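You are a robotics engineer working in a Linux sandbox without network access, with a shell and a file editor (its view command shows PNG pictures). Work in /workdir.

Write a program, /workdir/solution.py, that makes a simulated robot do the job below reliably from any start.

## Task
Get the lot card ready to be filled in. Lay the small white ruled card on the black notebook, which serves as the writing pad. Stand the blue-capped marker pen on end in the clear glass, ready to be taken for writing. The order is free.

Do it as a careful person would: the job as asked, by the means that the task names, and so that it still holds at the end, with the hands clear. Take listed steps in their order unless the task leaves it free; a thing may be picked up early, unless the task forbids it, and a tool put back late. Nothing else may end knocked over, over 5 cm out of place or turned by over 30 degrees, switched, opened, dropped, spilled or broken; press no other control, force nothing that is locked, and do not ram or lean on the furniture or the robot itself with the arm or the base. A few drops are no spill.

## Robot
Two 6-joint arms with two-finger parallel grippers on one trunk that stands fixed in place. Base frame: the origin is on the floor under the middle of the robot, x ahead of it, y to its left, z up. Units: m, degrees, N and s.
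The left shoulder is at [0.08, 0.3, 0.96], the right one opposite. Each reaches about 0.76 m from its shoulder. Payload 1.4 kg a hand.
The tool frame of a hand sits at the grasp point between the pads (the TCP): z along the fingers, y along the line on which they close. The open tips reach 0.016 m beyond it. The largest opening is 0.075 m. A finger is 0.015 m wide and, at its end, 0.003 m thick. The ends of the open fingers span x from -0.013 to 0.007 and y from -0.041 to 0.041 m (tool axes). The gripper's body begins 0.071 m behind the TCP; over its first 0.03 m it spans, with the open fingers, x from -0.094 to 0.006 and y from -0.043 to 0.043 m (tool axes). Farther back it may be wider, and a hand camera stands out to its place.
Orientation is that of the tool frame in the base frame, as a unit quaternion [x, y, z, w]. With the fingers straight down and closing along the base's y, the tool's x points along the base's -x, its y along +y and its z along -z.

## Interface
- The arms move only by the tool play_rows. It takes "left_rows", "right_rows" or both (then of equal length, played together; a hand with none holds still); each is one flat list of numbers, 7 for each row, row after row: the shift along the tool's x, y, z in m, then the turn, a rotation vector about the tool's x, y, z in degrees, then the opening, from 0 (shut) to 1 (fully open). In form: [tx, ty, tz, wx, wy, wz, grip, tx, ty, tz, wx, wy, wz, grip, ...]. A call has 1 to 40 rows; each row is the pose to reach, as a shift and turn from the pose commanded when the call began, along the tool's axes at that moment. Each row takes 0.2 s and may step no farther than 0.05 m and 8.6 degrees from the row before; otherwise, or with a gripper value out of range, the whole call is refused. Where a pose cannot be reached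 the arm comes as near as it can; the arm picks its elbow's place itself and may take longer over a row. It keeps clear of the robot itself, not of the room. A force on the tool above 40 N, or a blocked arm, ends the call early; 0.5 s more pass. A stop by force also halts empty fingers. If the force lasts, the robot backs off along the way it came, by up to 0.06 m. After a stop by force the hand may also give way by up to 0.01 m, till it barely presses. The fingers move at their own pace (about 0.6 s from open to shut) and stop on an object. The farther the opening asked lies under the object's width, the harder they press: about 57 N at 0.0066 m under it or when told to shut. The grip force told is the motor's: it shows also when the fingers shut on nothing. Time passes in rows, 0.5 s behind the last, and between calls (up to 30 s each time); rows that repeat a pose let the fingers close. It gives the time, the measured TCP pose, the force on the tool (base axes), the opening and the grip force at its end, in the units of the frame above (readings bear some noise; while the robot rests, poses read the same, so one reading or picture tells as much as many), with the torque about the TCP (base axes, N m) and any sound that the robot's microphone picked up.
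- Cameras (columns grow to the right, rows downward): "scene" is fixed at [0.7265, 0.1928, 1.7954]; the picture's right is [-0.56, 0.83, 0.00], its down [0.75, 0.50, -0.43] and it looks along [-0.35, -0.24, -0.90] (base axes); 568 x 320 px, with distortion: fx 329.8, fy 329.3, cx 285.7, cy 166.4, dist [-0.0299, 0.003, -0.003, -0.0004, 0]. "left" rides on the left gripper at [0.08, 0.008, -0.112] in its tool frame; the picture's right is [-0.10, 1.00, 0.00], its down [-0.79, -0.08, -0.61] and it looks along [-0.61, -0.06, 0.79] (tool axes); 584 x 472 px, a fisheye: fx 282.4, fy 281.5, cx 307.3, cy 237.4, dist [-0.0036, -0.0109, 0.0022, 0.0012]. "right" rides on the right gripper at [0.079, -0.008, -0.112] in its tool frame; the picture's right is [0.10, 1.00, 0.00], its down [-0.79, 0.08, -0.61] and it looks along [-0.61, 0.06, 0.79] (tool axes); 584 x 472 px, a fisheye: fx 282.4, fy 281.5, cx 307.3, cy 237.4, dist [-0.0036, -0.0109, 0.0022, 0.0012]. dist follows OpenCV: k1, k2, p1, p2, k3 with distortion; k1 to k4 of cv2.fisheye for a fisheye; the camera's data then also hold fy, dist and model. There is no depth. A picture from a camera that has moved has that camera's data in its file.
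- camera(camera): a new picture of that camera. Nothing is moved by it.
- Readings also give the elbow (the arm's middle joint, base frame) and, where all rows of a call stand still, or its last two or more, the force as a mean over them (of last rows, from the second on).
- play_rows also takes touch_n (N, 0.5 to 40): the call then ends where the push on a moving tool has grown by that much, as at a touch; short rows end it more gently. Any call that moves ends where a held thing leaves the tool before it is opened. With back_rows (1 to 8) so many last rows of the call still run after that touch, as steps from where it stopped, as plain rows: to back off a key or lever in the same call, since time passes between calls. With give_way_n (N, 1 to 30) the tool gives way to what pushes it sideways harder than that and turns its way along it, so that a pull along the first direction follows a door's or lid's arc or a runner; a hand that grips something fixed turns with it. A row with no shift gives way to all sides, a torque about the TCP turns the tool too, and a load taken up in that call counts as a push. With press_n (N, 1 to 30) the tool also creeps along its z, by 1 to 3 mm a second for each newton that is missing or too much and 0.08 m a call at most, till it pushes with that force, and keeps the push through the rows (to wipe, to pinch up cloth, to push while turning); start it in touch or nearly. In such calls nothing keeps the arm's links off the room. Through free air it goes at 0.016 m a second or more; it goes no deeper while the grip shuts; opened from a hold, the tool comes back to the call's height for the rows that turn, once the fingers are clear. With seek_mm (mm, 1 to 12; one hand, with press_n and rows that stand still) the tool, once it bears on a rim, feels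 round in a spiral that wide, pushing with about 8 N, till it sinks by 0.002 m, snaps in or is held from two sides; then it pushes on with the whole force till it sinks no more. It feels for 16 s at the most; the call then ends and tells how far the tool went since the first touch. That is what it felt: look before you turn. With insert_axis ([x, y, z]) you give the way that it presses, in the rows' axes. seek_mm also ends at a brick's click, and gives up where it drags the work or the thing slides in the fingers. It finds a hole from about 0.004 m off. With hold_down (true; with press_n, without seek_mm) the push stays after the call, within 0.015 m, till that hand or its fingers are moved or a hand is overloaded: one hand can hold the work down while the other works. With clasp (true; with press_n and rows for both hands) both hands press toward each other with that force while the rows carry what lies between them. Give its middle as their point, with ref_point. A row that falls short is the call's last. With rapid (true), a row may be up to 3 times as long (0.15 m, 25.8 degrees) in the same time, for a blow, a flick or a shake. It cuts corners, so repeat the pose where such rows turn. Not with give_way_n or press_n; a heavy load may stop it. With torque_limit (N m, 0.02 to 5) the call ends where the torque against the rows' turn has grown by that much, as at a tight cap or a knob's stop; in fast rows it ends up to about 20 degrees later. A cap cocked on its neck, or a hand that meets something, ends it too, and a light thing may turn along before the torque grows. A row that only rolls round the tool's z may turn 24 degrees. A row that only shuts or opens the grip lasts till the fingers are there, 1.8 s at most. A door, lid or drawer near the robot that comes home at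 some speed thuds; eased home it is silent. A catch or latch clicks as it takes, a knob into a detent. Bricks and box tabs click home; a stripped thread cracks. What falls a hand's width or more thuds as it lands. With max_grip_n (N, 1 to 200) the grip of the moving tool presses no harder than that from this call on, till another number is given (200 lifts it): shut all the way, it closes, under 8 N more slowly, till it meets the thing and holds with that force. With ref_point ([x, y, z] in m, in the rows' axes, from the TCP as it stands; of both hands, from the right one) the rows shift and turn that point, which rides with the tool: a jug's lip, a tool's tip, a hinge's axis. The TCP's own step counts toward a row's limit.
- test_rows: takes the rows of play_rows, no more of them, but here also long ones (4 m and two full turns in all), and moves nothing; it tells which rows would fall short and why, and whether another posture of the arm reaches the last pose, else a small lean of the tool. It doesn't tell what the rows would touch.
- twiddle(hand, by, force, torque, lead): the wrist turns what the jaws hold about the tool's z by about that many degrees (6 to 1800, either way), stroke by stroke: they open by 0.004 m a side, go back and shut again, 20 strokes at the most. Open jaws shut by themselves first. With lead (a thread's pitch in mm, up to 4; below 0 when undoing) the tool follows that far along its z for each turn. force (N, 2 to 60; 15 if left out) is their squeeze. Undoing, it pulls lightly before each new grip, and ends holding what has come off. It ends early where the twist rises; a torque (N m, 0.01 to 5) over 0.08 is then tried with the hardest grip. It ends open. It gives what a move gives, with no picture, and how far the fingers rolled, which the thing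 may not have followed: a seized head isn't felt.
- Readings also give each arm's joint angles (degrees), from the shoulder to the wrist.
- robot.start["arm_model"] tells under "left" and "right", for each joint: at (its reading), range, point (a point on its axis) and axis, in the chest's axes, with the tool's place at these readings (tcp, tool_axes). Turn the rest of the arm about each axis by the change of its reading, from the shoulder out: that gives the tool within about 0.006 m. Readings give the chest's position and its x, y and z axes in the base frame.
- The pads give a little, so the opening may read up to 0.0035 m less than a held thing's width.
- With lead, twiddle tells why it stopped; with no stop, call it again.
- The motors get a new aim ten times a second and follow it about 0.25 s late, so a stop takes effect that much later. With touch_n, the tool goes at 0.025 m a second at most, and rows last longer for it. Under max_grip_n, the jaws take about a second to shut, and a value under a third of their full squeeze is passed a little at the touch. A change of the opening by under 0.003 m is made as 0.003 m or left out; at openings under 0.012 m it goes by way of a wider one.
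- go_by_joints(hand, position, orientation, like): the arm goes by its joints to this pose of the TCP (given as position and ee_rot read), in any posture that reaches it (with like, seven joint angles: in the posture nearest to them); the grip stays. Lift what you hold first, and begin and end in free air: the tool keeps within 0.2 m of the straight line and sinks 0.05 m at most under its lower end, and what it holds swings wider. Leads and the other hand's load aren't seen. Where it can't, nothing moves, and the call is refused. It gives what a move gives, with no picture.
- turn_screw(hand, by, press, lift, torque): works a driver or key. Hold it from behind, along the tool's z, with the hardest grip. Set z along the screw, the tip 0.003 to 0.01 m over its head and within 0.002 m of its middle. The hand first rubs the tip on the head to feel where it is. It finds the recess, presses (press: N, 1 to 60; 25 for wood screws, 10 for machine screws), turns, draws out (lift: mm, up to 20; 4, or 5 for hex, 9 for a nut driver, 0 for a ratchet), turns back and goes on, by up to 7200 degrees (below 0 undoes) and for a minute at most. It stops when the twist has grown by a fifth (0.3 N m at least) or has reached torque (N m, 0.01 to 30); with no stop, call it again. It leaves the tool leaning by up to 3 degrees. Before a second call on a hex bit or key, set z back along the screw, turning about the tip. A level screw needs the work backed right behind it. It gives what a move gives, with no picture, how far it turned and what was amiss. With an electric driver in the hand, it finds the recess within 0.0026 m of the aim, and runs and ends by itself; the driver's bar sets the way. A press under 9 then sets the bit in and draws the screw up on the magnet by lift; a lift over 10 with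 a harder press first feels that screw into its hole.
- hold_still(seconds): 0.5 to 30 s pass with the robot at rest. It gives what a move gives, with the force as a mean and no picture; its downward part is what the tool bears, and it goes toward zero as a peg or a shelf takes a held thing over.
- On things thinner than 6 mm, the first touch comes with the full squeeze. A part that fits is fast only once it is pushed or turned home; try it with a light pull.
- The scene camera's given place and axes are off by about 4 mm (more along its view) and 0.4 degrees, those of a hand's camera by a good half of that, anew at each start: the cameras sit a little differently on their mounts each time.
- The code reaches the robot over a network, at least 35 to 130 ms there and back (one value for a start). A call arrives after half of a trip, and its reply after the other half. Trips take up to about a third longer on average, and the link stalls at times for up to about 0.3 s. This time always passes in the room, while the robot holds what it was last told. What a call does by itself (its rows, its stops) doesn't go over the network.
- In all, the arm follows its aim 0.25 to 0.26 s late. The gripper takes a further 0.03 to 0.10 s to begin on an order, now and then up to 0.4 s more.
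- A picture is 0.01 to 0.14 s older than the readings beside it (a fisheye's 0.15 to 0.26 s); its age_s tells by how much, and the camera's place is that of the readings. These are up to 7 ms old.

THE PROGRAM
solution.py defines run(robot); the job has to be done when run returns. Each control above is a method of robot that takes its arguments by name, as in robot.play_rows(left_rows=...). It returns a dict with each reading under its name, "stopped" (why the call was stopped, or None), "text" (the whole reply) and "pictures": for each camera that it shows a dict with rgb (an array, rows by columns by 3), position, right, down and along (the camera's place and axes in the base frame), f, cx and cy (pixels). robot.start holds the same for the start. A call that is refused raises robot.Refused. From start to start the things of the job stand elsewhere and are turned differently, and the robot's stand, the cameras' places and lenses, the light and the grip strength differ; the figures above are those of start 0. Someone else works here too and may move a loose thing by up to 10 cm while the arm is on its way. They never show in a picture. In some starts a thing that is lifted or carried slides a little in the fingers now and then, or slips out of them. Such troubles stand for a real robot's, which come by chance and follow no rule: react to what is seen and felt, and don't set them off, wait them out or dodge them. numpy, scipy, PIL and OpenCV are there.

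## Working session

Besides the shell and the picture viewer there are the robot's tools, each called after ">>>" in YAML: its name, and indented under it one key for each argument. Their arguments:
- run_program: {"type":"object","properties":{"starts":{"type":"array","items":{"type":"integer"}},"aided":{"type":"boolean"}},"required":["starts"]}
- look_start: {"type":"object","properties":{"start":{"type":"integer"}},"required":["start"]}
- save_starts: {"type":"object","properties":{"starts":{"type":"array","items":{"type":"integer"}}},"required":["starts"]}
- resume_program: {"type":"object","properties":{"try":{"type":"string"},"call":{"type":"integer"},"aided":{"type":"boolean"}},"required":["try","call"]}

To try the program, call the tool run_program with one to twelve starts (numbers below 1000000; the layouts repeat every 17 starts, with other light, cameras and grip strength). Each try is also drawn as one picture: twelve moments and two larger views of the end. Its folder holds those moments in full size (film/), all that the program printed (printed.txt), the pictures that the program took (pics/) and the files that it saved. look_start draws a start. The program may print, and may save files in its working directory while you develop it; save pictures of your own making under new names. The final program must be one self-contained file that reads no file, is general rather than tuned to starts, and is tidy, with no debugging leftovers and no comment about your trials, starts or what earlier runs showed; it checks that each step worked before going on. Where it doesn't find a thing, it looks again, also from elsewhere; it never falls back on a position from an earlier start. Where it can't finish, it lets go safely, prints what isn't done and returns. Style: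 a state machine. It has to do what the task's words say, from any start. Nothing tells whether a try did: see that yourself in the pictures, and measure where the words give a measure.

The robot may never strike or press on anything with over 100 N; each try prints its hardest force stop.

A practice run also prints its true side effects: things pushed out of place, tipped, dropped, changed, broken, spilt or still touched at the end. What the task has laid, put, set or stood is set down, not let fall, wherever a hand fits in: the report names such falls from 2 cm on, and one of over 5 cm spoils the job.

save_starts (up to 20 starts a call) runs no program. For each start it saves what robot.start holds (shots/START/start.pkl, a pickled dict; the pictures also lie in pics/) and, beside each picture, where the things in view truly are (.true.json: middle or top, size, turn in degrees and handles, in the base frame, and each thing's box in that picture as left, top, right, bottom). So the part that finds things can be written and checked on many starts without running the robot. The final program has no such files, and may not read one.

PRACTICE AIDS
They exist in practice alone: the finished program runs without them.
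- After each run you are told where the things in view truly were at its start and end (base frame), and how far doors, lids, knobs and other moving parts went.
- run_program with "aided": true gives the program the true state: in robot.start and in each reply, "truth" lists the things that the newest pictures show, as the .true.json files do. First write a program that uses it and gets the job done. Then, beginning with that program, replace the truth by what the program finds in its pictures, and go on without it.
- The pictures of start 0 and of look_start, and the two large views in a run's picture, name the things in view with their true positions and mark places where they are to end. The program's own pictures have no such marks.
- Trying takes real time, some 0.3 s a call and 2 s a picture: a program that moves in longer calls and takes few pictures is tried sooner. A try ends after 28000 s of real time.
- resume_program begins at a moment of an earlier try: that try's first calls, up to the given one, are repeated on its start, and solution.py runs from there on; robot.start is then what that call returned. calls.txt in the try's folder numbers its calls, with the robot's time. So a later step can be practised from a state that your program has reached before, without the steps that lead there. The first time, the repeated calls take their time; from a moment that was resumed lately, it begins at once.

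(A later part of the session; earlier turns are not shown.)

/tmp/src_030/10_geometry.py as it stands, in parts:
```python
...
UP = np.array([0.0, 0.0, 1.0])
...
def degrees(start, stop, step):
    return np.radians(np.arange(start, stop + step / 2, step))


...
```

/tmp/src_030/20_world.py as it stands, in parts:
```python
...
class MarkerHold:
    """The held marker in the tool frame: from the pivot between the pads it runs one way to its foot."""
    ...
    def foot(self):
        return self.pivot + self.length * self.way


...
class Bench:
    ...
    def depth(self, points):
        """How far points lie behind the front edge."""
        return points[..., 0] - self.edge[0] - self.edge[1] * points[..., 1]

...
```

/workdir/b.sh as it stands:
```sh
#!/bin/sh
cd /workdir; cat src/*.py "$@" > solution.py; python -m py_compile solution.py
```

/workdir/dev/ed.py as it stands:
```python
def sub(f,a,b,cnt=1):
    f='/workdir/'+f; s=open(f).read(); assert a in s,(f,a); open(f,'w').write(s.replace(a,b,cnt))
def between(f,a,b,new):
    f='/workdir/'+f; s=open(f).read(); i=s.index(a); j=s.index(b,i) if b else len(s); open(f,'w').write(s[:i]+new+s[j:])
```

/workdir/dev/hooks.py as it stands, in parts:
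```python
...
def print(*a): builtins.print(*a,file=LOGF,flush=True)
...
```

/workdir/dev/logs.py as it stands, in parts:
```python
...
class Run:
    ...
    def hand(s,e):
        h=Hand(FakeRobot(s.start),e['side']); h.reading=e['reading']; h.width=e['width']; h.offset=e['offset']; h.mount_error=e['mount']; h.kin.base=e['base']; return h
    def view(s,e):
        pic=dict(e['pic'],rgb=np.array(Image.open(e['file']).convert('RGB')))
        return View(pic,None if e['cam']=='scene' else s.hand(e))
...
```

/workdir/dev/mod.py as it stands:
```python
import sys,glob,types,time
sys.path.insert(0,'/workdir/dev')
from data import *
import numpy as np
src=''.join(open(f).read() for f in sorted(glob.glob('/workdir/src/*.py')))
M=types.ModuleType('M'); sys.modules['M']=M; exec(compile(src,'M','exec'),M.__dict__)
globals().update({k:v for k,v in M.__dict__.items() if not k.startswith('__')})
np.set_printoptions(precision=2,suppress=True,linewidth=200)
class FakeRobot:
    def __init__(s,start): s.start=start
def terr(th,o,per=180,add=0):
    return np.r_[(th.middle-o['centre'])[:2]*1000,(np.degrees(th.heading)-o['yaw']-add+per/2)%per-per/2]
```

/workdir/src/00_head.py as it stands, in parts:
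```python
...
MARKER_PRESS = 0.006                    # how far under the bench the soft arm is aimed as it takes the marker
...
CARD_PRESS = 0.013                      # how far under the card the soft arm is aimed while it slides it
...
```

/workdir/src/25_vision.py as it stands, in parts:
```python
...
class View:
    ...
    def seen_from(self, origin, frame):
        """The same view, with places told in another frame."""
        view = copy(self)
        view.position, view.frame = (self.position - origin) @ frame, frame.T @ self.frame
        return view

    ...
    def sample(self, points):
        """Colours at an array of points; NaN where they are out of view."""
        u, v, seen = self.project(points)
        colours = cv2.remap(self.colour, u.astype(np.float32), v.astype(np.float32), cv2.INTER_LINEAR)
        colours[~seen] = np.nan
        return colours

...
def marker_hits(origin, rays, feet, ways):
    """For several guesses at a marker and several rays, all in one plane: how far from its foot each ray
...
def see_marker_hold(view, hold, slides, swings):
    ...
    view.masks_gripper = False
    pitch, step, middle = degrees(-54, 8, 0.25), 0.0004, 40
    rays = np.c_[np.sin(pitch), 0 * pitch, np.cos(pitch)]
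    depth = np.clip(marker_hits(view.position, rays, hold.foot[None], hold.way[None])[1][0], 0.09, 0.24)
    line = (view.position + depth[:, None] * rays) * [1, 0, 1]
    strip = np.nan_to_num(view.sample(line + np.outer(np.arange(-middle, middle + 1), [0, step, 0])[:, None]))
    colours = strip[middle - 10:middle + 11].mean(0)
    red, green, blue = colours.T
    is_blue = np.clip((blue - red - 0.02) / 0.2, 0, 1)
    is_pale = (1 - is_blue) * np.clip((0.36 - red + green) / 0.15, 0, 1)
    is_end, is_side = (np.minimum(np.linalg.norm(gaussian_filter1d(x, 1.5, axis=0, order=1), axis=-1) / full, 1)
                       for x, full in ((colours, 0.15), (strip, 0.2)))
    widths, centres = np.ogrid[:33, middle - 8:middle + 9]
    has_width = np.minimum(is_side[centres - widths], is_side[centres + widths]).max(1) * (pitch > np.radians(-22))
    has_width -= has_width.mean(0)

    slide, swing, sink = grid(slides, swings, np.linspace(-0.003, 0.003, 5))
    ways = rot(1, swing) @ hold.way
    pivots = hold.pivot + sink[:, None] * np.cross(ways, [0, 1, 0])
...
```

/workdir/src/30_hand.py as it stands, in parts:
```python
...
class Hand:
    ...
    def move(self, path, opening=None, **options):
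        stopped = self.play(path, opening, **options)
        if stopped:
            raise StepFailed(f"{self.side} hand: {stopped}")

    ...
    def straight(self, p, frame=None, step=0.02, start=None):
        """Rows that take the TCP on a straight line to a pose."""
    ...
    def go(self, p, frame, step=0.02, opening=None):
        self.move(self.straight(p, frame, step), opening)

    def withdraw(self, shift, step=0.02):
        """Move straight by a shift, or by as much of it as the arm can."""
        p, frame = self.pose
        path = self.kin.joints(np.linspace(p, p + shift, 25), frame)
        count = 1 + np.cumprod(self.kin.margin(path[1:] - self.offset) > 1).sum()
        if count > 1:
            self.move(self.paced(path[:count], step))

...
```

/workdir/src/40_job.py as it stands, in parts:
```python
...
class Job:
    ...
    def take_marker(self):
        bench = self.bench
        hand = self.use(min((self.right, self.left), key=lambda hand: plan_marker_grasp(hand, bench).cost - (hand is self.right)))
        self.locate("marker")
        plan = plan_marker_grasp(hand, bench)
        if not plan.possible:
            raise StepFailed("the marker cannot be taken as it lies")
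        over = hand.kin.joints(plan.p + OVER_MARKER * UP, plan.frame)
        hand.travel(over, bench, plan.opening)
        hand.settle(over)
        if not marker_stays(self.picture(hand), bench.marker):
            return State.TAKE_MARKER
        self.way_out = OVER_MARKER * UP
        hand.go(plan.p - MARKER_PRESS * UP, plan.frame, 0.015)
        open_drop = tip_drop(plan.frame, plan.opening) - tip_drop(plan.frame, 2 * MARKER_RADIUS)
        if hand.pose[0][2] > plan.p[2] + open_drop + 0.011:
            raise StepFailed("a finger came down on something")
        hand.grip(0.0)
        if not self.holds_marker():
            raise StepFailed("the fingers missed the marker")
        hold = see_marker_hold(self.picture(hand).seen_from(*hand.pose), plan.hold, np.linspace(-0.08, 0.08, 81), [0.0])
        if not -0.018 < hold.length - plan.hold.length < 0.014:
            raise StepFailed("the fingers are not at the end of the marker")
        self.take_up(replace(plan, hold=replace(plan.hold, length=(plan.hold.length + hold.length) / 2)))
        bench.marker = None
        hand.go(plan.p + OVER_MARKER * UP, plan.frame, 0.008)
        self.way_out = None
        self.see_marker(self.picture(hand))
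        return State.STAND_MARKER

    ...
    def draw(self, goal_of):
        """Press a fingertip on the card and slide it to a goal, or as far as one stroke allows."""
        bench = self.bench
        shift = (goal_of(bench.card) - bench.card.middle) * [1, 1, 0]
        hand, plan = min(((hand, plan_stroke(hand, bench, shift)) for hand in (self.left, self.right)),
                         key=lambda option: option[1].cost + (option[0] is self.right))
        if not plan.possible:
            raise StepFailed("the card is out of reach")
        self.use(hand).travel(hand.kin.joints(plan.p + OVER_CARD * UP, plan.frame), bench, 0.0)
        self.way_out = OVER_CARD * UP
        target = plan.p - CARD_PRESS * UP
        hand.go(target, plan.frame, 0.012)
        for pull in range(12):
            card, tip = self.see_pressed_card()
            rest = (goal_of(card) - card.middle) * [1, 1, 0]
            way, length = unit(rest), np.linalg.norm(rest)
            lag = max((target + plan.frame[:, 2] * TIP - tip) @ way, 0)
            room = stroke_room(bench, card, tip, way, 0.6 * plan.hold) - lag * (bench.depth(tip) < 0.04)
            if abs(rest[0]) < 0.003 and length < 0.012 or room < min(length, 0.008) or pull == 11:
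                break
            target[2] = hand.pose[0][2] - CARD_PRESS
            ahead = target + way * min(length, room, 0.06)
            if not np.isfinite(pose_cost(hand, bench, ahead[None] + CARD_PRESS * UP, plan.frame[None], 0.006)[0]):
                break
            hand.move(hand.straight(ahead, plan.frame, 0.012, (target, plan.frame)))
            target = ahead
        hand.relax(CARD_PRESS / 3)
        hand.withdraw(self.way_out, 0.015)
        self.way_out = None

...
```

View /workdir/v/a.png

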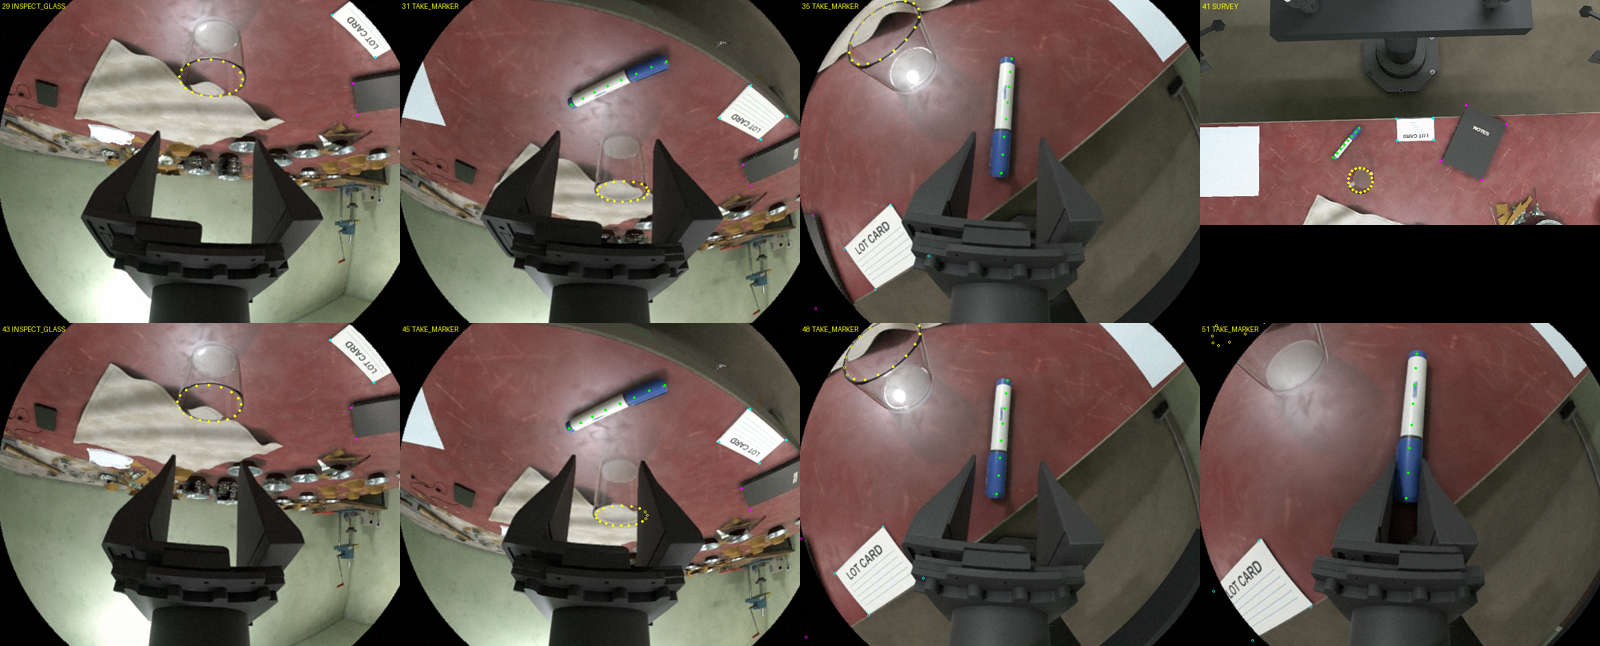

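```bash
cd /workdir && PYTHONPATH=dev python - <<'EOF'
from ed import *
sub('src/30_hand.py','''    def withdraw(self, shift, step=0.02):''','''    def touch_down(self, p, frame, slow):
        """Go straight down to a pose, slowly over the last stretch."""
        near = p + slow * UP
        self.move(np.vstack([self.straight(near, frame, 0.015), self.straight(p, frame, 0.005, (near, frame))]))

    def withdraw(self, shift, step=0.02):''',1)
f='src/40_job.py'
sub(f,'hand.go(plan.p - MARKER_PRESS * UP, plan.frame, 0.015)','hand.touch_down(plan.p - MARKER_PRESS * UP, plan.frame, MARKER_PRESS + 0.012)',1)
sub(f,'hand.go(target, plan.frame, 0.012)','hand.touch_down(target, plan.frame, CARD_PRESS + 0.006)',1)
EOF
./b.sh; cat dev/t_hold.py; for d in runs/029* runs/03*; do a=$(grep -c '^[A-Z_]*: .*held thing left' $d/log.txt); b=$(grep -c 'swung down' $d/log.txt); c=$(grep -c '^TAKE_MARKER t' $d/log.txt); [ $a$b != 00 ] && echo "$d left $a swung $b takes $c"; done
```

```text
from logs import *
ims=[]; np.set_printoptions(precision=0); ALL=[]; PERT=[]; CL=[]
for r in runs(*sys.argv[1:]):
    H0=None; n=0
    for k,e in enumerate(r.log):
        if e['hold'] and 'way' in e['hold'] and e['cam']!='scene':
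            if e['state']=='TAKE_MARKER': H0=replace(MarkerHold(**e['hold']),length=.115); n=0
            n+=1
            if n>3 or H0 is None: continue
            v=r.view(e); h=r.hand(e); p,R=h.pose
            if h.width<.01 or (n>1 and e['T']['marker pen']['centre'][2]<.9): continue
            w=v.seen_from(p,R); dn=-np.sign(H0.way[0]); est=lambda h:see_marker_hold(w,h,np.linspace(-.014,.024,20),dn*degrees(-6,90,1.5)); H=est(H0)
            mid=H.foot-H.way*MARKER_LENGTH/2; true=(e['T']['marker pen']['centre']+r.shift-p)@R
            moved=1000*np.linalg.norm(H.foot-H0.foot); err=1000*np.linalg.norm((mid-true)[[0,2]]); ALL.append((moved,err,H0.way[0]))
            PERT.append([1000*np.linalg.norm(est(replace(H0,way=rot(1,-dn*np.radians(a))@H0.way,length=H0.length+s)).foot-H0.foot) for a,s in ((8,0),(15,0),(25,0),(0,-.01),(0,-.018),(12,-.01))])
            if n==1: CL.append([1000*(see_marker_hold(w,replace(H0,length=H0.length+s),np.linspace(-.08,.08,81),[0.]).length-.115) for s in (0,-.04,.04)])
            if moved>12:
                pts=p+(H.foot-np.outer(np.linspace(0,MARKER_LENGTH,10),H.way))@R.T
                print(r.name,e['n'],'cap' if H0.by_cap else 'butt','plan %.0f'%np.degrees(np.arctan2(*H0.way[[0,2]])),mid*1000,'ang %.0f'%np.degrees(np.arctan2(*H.way[[0,2]])),'len %.0f'%(H.length*1000),'true',true*1000,'foot moved %.0f'%moved)
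                ims.append(draw(v,[(pts,(0,255,0))],r.name[4:]+' %d'%e['n'],(200,60,420,340)))
A=np.array(ALL); print(len(A),'moved pct',np.percentile(A[:,0],[50,75,90,100]),'err',np.percentile(A[:,1],[50,75,90,100]))
P=np.array(PERT)
for nm,m in (('away',A[:,2]<0),('toward',A[:,2]>0)): print(nm,m.sum(),'perturbed: foot err pct 50/90/100\n',np.percentile(P[m],[50,90,100],axis=0))
print('closing',np.percentile(CL,[0,10,50,90,100],axis=0).T)
if ims: sheet(ims[:16],8,200)
runs/029_start48 left 1 swung 0 takes 2
runs/029_start51 left 1 swung 0 takes 3
runs/029_start53 left 1 swung 0 takes 2
runs/029_start56 left 1 swung 0 takes 3
runs/030_start62 left 0 swung 1 takes 2
runs/030_start68 left 1 swung 0 takes 2
runs/031_start11 left 1 swung 0 takes 3
runs/032_start77 left 1 swung 0 takes 2
runs/033_start2 left 1 swung 0 takes 2
runs/033_start4 left 0 swung 1 takes 2
runs/033_start6 left 3 swung 2 takes 7
runs/033_start7 left 2 swung 0 takes 5
```

```bash
cd /workdir/dev && python t_hold.py '029*' '03*'
```

```text
030_start61 38 cap plan 45 [24.  0. 34.] ang 42 len 103 true [30.  5. 41.] foot moved 13
030_start61 40 cap plan 45 [22.  0. 36.] ang 42 len 103 true [21.  8. 31.] foot moved 15
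030_start62 43 butt plan -55 [16.  0. 72.] ang 12 len 133 true [20.  2. 64.] foot moved 140
030_start71 38 butt plan 90 [46.  0. 22.] ang 76 len 115 true [40.  1. 26.] foot moved 27
030_start71 41 butt plan 90 [46.  0. 23.] ang 76 len 115 true [41. -1. 26.] foot moved 29
031_start3 89 cap plan -50 [-44.   0.  51.] ang -46 len 129 true [-43.  -5.  46.] foot moved 17
031_start3 93 cap plan -50 [-25.   0.  41.] ang -37 len 109 true [-44.  -3.  46.] foot moved 27
031_start3 97 cap plan -50 [-32.   0.  45.] ang -41 len 117 true [-42.   3.  44.] foot moved 18
031_start4 53 cap plan -65 [-55.  -0.  36.] ang -65 len 129 true [-49.  -6.  27.] foot moved 14
031_start4 56 cap plan -65 [-55.  -0.  32.] ang -65 len 127 true [-49.   1.  23.] foot moved 12
031_start7 36 butt plan -65 [-29.  -0.  32.] ang -56 len 105 true [-37.  -6.  39.] foot moved 23
031_start7 38 butt plan -65 [-31.  -0.  26.] ang -65 len 103 true [-35.   1.  41.] foot moved 12
031_start7 41 butt plan -65 [-26.  -0.  33.] ang -51 len 103 true [-35.  -6.  39.] foot moved 31
031_start8 39 butt plan -65 [-53.   0.  35.] ang -65 len 127 true [-48.  -3.  34.] foot moved 12
033_start4 40 cap plan -60 [-26.  -0.  48.] ang -35 len 115 true [-42.   1.  24.] foot moved 52
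033_start6 39 cap plan -60 [-31.  -0.  44.] ang -45 len 115 true [-36.  -1.  31.] foot moved 33
033_start6 78 cap plan 50 [23.  0. 49.] ang 34 len 113 true [20.  1. 51.] foot moved 36
123 moved pct [  5.   8.  14. 140.] err [ 6.  8. 11. 29.]
away 88 perturbed: foot err pct 50/90/100
 [[  6.   6.   7.   5.   5.   6.]
 [ 19.  32.  52.  15.  13.  29.]
 [139. 140. 135. 138.  50. 138.]]
toward 35 perturbed: foot err pct 50/90/100
 [[10.  9.  8.  6.  6.  9.]
 [16. 15. 17. 14. 14. 14.]
 [36. 36. 40. 36. 36. 36.]]
closing [[-12.  -5.   2.   8.  16.]
 [-14.  -5.   2.   8.  16.]
 [-12.  -5.   2.   8.  20.]]
```

View /workdir/v/a.png

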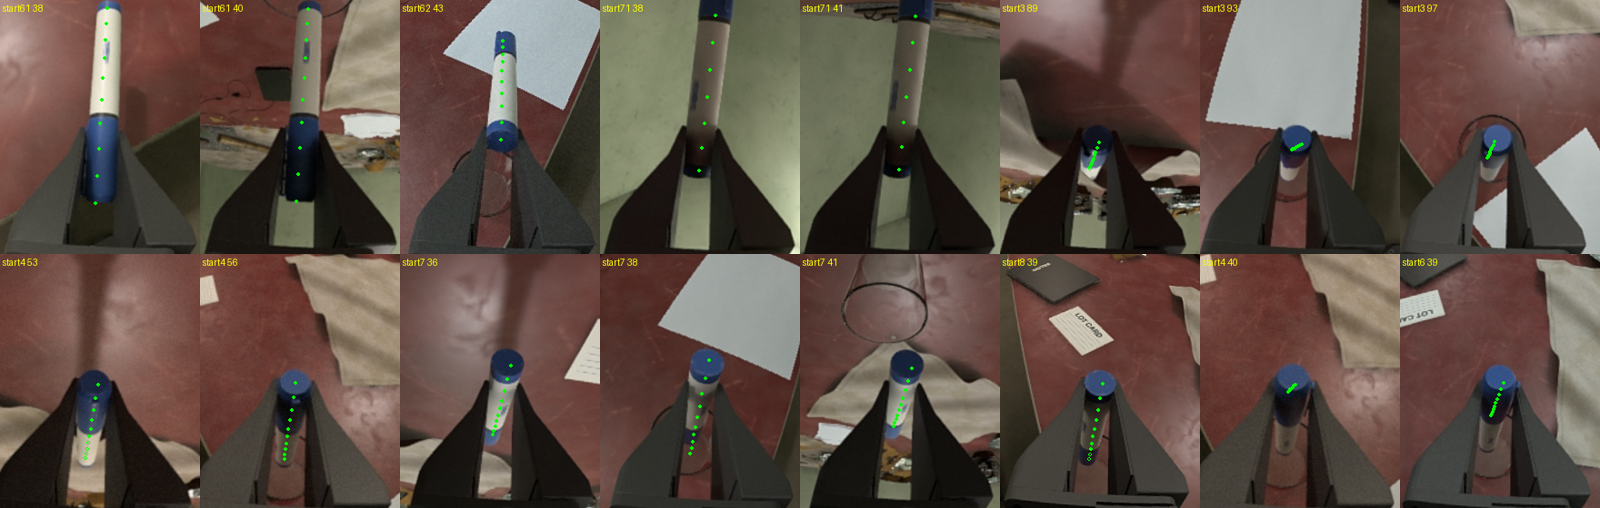

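```bash
cd /workdir/dev && cat > t_h2.py <<'EOF'
from logs import *
np.set_printoptions(precision=2,suppress=True,linewidth=250)
for nm,n in (('033_start4',40),('033_start6',39),('031_start4',56),('031_start7',41)):
    r=Run(nm); e=[e for e in r.log if e['n']==n][0]
    v=r.view(e); h=r.hand(e); p,R=h.pose; w=v.seen_from(p,R); w.masks_gripper=False
    hold=MarkerHold(**e['grasp']['hold'])
    pitch=degrees(-54,-24,1); rays=np.c_[np.sin(pitch),0*pitch,np.cos(pitch)]
    pl,d=marker_hits(w.position,rays,hold.foot[None],hold.way[None]); depth=np.clip(d[0],.09,.24)
    line=(w.position+depth[:,None]*rays)*[1,0,1]
    c=np.nan_to_num(w.sample(line+np.outer(np.arange(-10,11),[0,.0004,0])[:,None])).mean(0)
    print(nm,n); print(' place',np.nan_to_num(pl[0]*1000,nan=-1).astype(int)); print(' r-g',c[:,0]-c[:,1]); print(' b-r',c[:,2]-c[:,0]); print(' g  ',c[:,1])
EOF
python t_h2.py
```

```text
033_start4 40
 place [ -1  -1  -1  -1  -1  -1  -1  -1   9  26  40  52  64  74  83  91  98 105 112 118 123 128 133 135 135 135 135 135 135 135  -1]
 r-g [ 0.32  0.35  0.36  0.37  0.34  0.33  0.31  0.27  0.15  0.15  0.15  0.13  0.13  0.12  0.07  0.11  0.15  0.14  0.13  0.07 -0.1  -0.32 -0.19 -0.24 -0.24 -0.23 -0.22 -0.02  0.42  0.42  0.42]
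 b-r [-0.5  -0.51 -0.53 -0.53 -0.5  -0.49 -0.47 -0.35 -0.34 -0.31 -0.29 -0.32 -0.32 -0.28  0.05  0.01 -0.08 -0.1  -0.1   0.02  0.34  0.69  0.49  0.59  0.59  0.58  0.57  0.27 -0.52 -0.53 -0.52]
 g   [4.13 4.19 4.19 4.22 4.25 4.27 4.3  3.97 4.34 4.22 4.22 4.31 4.3  4.27 3.62 3.47 3.39 3.33 3.32 3.38 3.39 3.46 4.39 4.45 4.46 4.46 4.45 4.44 4.39 4.37 4.37]
033_start6 39
 place [ -1  -1  -1  -1  -1  -1  -1   2  20  36  49  62  72  82  91  99 106 113 119 125 130 135 135 135 135 135 135 135  -1  -1  -1]
 r-g [ 0.38  0.37  0.44  0.19  0.19  0.19  0.18  0.18  0.21  0.12  0.13  0.13  0.09  0.09  0.11  0.22  0.21  0.21  0.19  0.14 -0.05 -0.35 -0.43 -0.36 -0.39 -0.37 -0.32 -0.1   0.37  0.4   0.39]
 b-r [-0.47 -0.45 -0.53 -0.29 -0.28 -0.28 -0.27 -0.26 -0.22 -0.25 -0.22 -0.22 -0.23 -0.23 -0.21 -0.    0.01  0.04  0.07  0.14  0.35  0.77  0.88  0.79  0.83  0.82  0.74  0.38 -0.41 -0.46 -0.45]
 g   [4.19 4.1  3.74 4.35 4.35 4.36 4.38 4.41 4.02 4.33 4.21 4.18 4.29 4.27 4.18 3.42 3.37 3.33 3.27 3.3  3.39 3.58 3.88 4.53 4.53 4.53 4.52 4.47 4.32 4.31 4.33]
031_start4 56
 place [ -1  -1  -1  -1  -1   1  16  29  41  52  62  70  79  86  93 100 106 111 116 121 126 130 134 135 135 135 135 135 135  -1  -1]
 r-g [ 0.33  0.34  0.31  0.3   0.27  0.16  0.13  0.13  0.12  0.12  0.11  0.11  0.1   0.02  0.02  0.03  0.07  0.03 -0.03 -0.17 -0.3  -0.21 -0.23 -0.22 -0.22 -0.22  0.05  0.43  0.45  0.45  0.44]
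 b-r [-0.49 -0.49 -0.47 -0.45 -0.4  -0.28 -0.33 -0.31 -0.32 -0.31 -0.29 -0.3  -0.08  0.13  0.1   0.03  0.02  0.12  0.21  0.5   0.69  0.52  0.57  0.56  0.55  0.56  0.17 -0.55 -0.58 -0.57 -0.56]
 g   [4.3  4.29 4.34 4.35 4.35 4.28 4.34 4.32 4.33 4.31 4.32 4.29 3.62 3.56 3.44 3.33 3.27 3.17 3.13 3.68 3.48 4.22 4.49 4.48 4.5  4.49 4.47 4.35 4.29 4.32 4.32]
031_start7 41
 place [ -1  -1  -1  -1  -1   7  21  34  45  56  65  73  81  89  95 101 107 113 118 122 127 131 135 135 135 135 135 135 135  -1  -1]
 r-g [-0.03  0.    0.3   0.19  0.17  0.15  0.19  0.25  0.27  0.36  0.37  0.2  -0.07 -0.11 -0.01  0.01  0.01  0.   -0.02  0.    0.01  0.    0.01  0.   -0.17 -0.22 -0.31 -0.32 -0.31 -0.31 -0.21]
 b-r [-0.17 -0.17 -0.97 -0.56 -0.55 -0.49 -0.57 -0.74 -0.78 -0.57 -0.49 -0.18  0.18  0.26 -0.02 -0.09 -0.1  -0.07 -0.01 -0.07 -0.07 -0.07 -0.06 -0.01  0.46  0.59  0.73  0.74  0.73  0.72  0.51]
 g   [4.84 4.82 3.84 4.02 4.57 4.56 4.08 4.33 4.57 4.32 4.39 4.52 4.81 4.81 5.05 5.25 5.25 5.17 5.07 5.12 5.08 5.01 5.03 5.07 4.46 4.01 3.78 3.78 3.79 3.78 4.02]
```

```bash
cd /workdir && (cd dev; python t_hold.py '02[5-9]*' '03*' | grep -A30 'moved pct') && cp src/25_vision.py /tmp/25.bak && PYTHONPATH=dev python - <<'EOF'
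from ed import *
sub('src/25_vision.py','''    is_blue = np.clip((blue - red - 0.02) / 0.2, 0, 1)
    is_pale = (1 - is_blue) * np.clip((0.36 - red + green) / 0.15, 0, 1)
''','''    is_dull = (green < np.percentile(green, 70) - 0.6) & (blue - red > -0.15)     # as the cap is at a grazing angle
    is_blue = np.clip((blue - red - 0.02) / 0.2, 0.5 * is_dull, 1)
    is_pale = (1 - is_blue) * np.clip((0.36 - red + green) / 0.15, 0, 1) * ~is_dull
''',1)
EOF
./b.sh; cd dev; python t_hold.py '02[5-9]*' '03*'
```

```text
177 moved pct [  5.   8.  12. 140.] err [ 6.  8. 11. 29.]
away 123 perturbed: foot err pct 50/90/100
 [[  6.   6.   7.   5.   5.   7.]
 [ 18.  31.  52.  14.  14.  27.]
 [139. 140. 135. 138.  50. 138.]]
toward 54 perturbed: foot err pct 50/90/100
 [[11.  9.  9.  5.  5.  9.]
 [16. 24. 18. 13. 13. 20.]
 [41. 41. 43. 41. 40. 41.]]
closing [[ -12.   -6.    2.    6.   16.]
 [-120.   -6.    2.    6.   16.]
 [ -12.   -6.    2.    8.   20.]]
028_start40 44 cap plan -60 [-50.   0.  40.] ang -60 len 127 true [-44.   0.  34.] foot moved 12
028_start44 67 cap plan -70 [-58.   0.  29.] ang -70 len 129 true [-38.  -1.  27.] foot moved 14
028_start44 74 cap plan -70 [-62.   0.  30.] ang -70 len 133 true [-48.  -3.  22.] foot moved 18
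028_start48 81 butt plan 65 [39.  0. 49.] ang 47 len 123 true [36.  5. 46.] foot moved 41
030_start61 38 cap plan 45 [24.  0. 34.] ang 42 len 103 true [30.  5. 41.] foot moved 13
030_start61 40 cap plan 45 [22.  0. 36.] ang 42 len 103 true [21.  8. 31.] foot moved 15
030_start62 43 butt plan -55 [16.  0. 72.] ang 12 len 133 true [20.  2. 64.] foot moved 140
030_start71 38 butt plan 90 [46.  0. 22.] ang 78 len 115 true [40.  1. 26.] foot moved 26
030_start71 41 butt plan 90 [46.  0. 23.] ang 76 len 115 true [41. -1. 26.] foot moved 29
031_start3 89 cap plan -50 [-42.   0.  50.] ang -46 len 127 true [-43.  -5.  46.] foot moved 15
031_start4 53 cap plan -65 [-55.  -0.  36.] ang -65 len 129 true [-49.  -6.  27.] foot moved 14
031_start4 56 cap plan -65 [-55.  -0.  32.] ang -65 len 127 true [-49.   1.  23.] foot moved 12
031_start7 36 butt plan -65 [-29.  -0.  32.] ang -56 len 105 true [-37.  -6.  39.] foot moved 23
031_start7 38 butt plan -65 [-26.  -0.  30.] ang -54 len 101 true [-35.   1.  41.] foot moved 27
031_start7 41 butt plan -65 [-26.  -0.  33.] ang -51 len 103 true [-35.  -6.  39.] foot moved 31
031_start8 39 butt plan -65 [-54.   0.  37.] ang -65 len 129 true [-48.  -3.  34.] foot moved 14
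032_start76 54 butt plan -70 [-38.  -0.  32.] ang -64 len 111 true [-41.  -3.  36.] foot moved 14
033_start6 78 cap plan 50 [23.  0. 49.] ang 34 len 113 true [20.  1. 51.] foot moved 36
177 moved pct [  5.   8.  12. 140.] err [ 6.  8. 11. 26.]
away 123 perturbed: foot err pct 50/90/100
 [[  6.   6.   7.   5.   5.   6.]
 [ 13.  25.  26.  13.  10.  15.]
 [139. 140. 135. 138.  38. 138.]]
toward 54 perturbed: foot err pct 50/90/100
 [[11.  8. 10.  5.  5.  9.]
 [17. 20. 18. 13. 13. 20.]
 [40. 41. 43. 41. 40. 41.]]
closing [[ -12.   -6.    2.    8.   14.]
 [-120.   -6.    2.    8.   14.]
 [ -12.   -6.    2.    8.   20.]]
```

```bash
cd /workdir && ./b.sh dev/hooks.py
```

```text
(no output)
```

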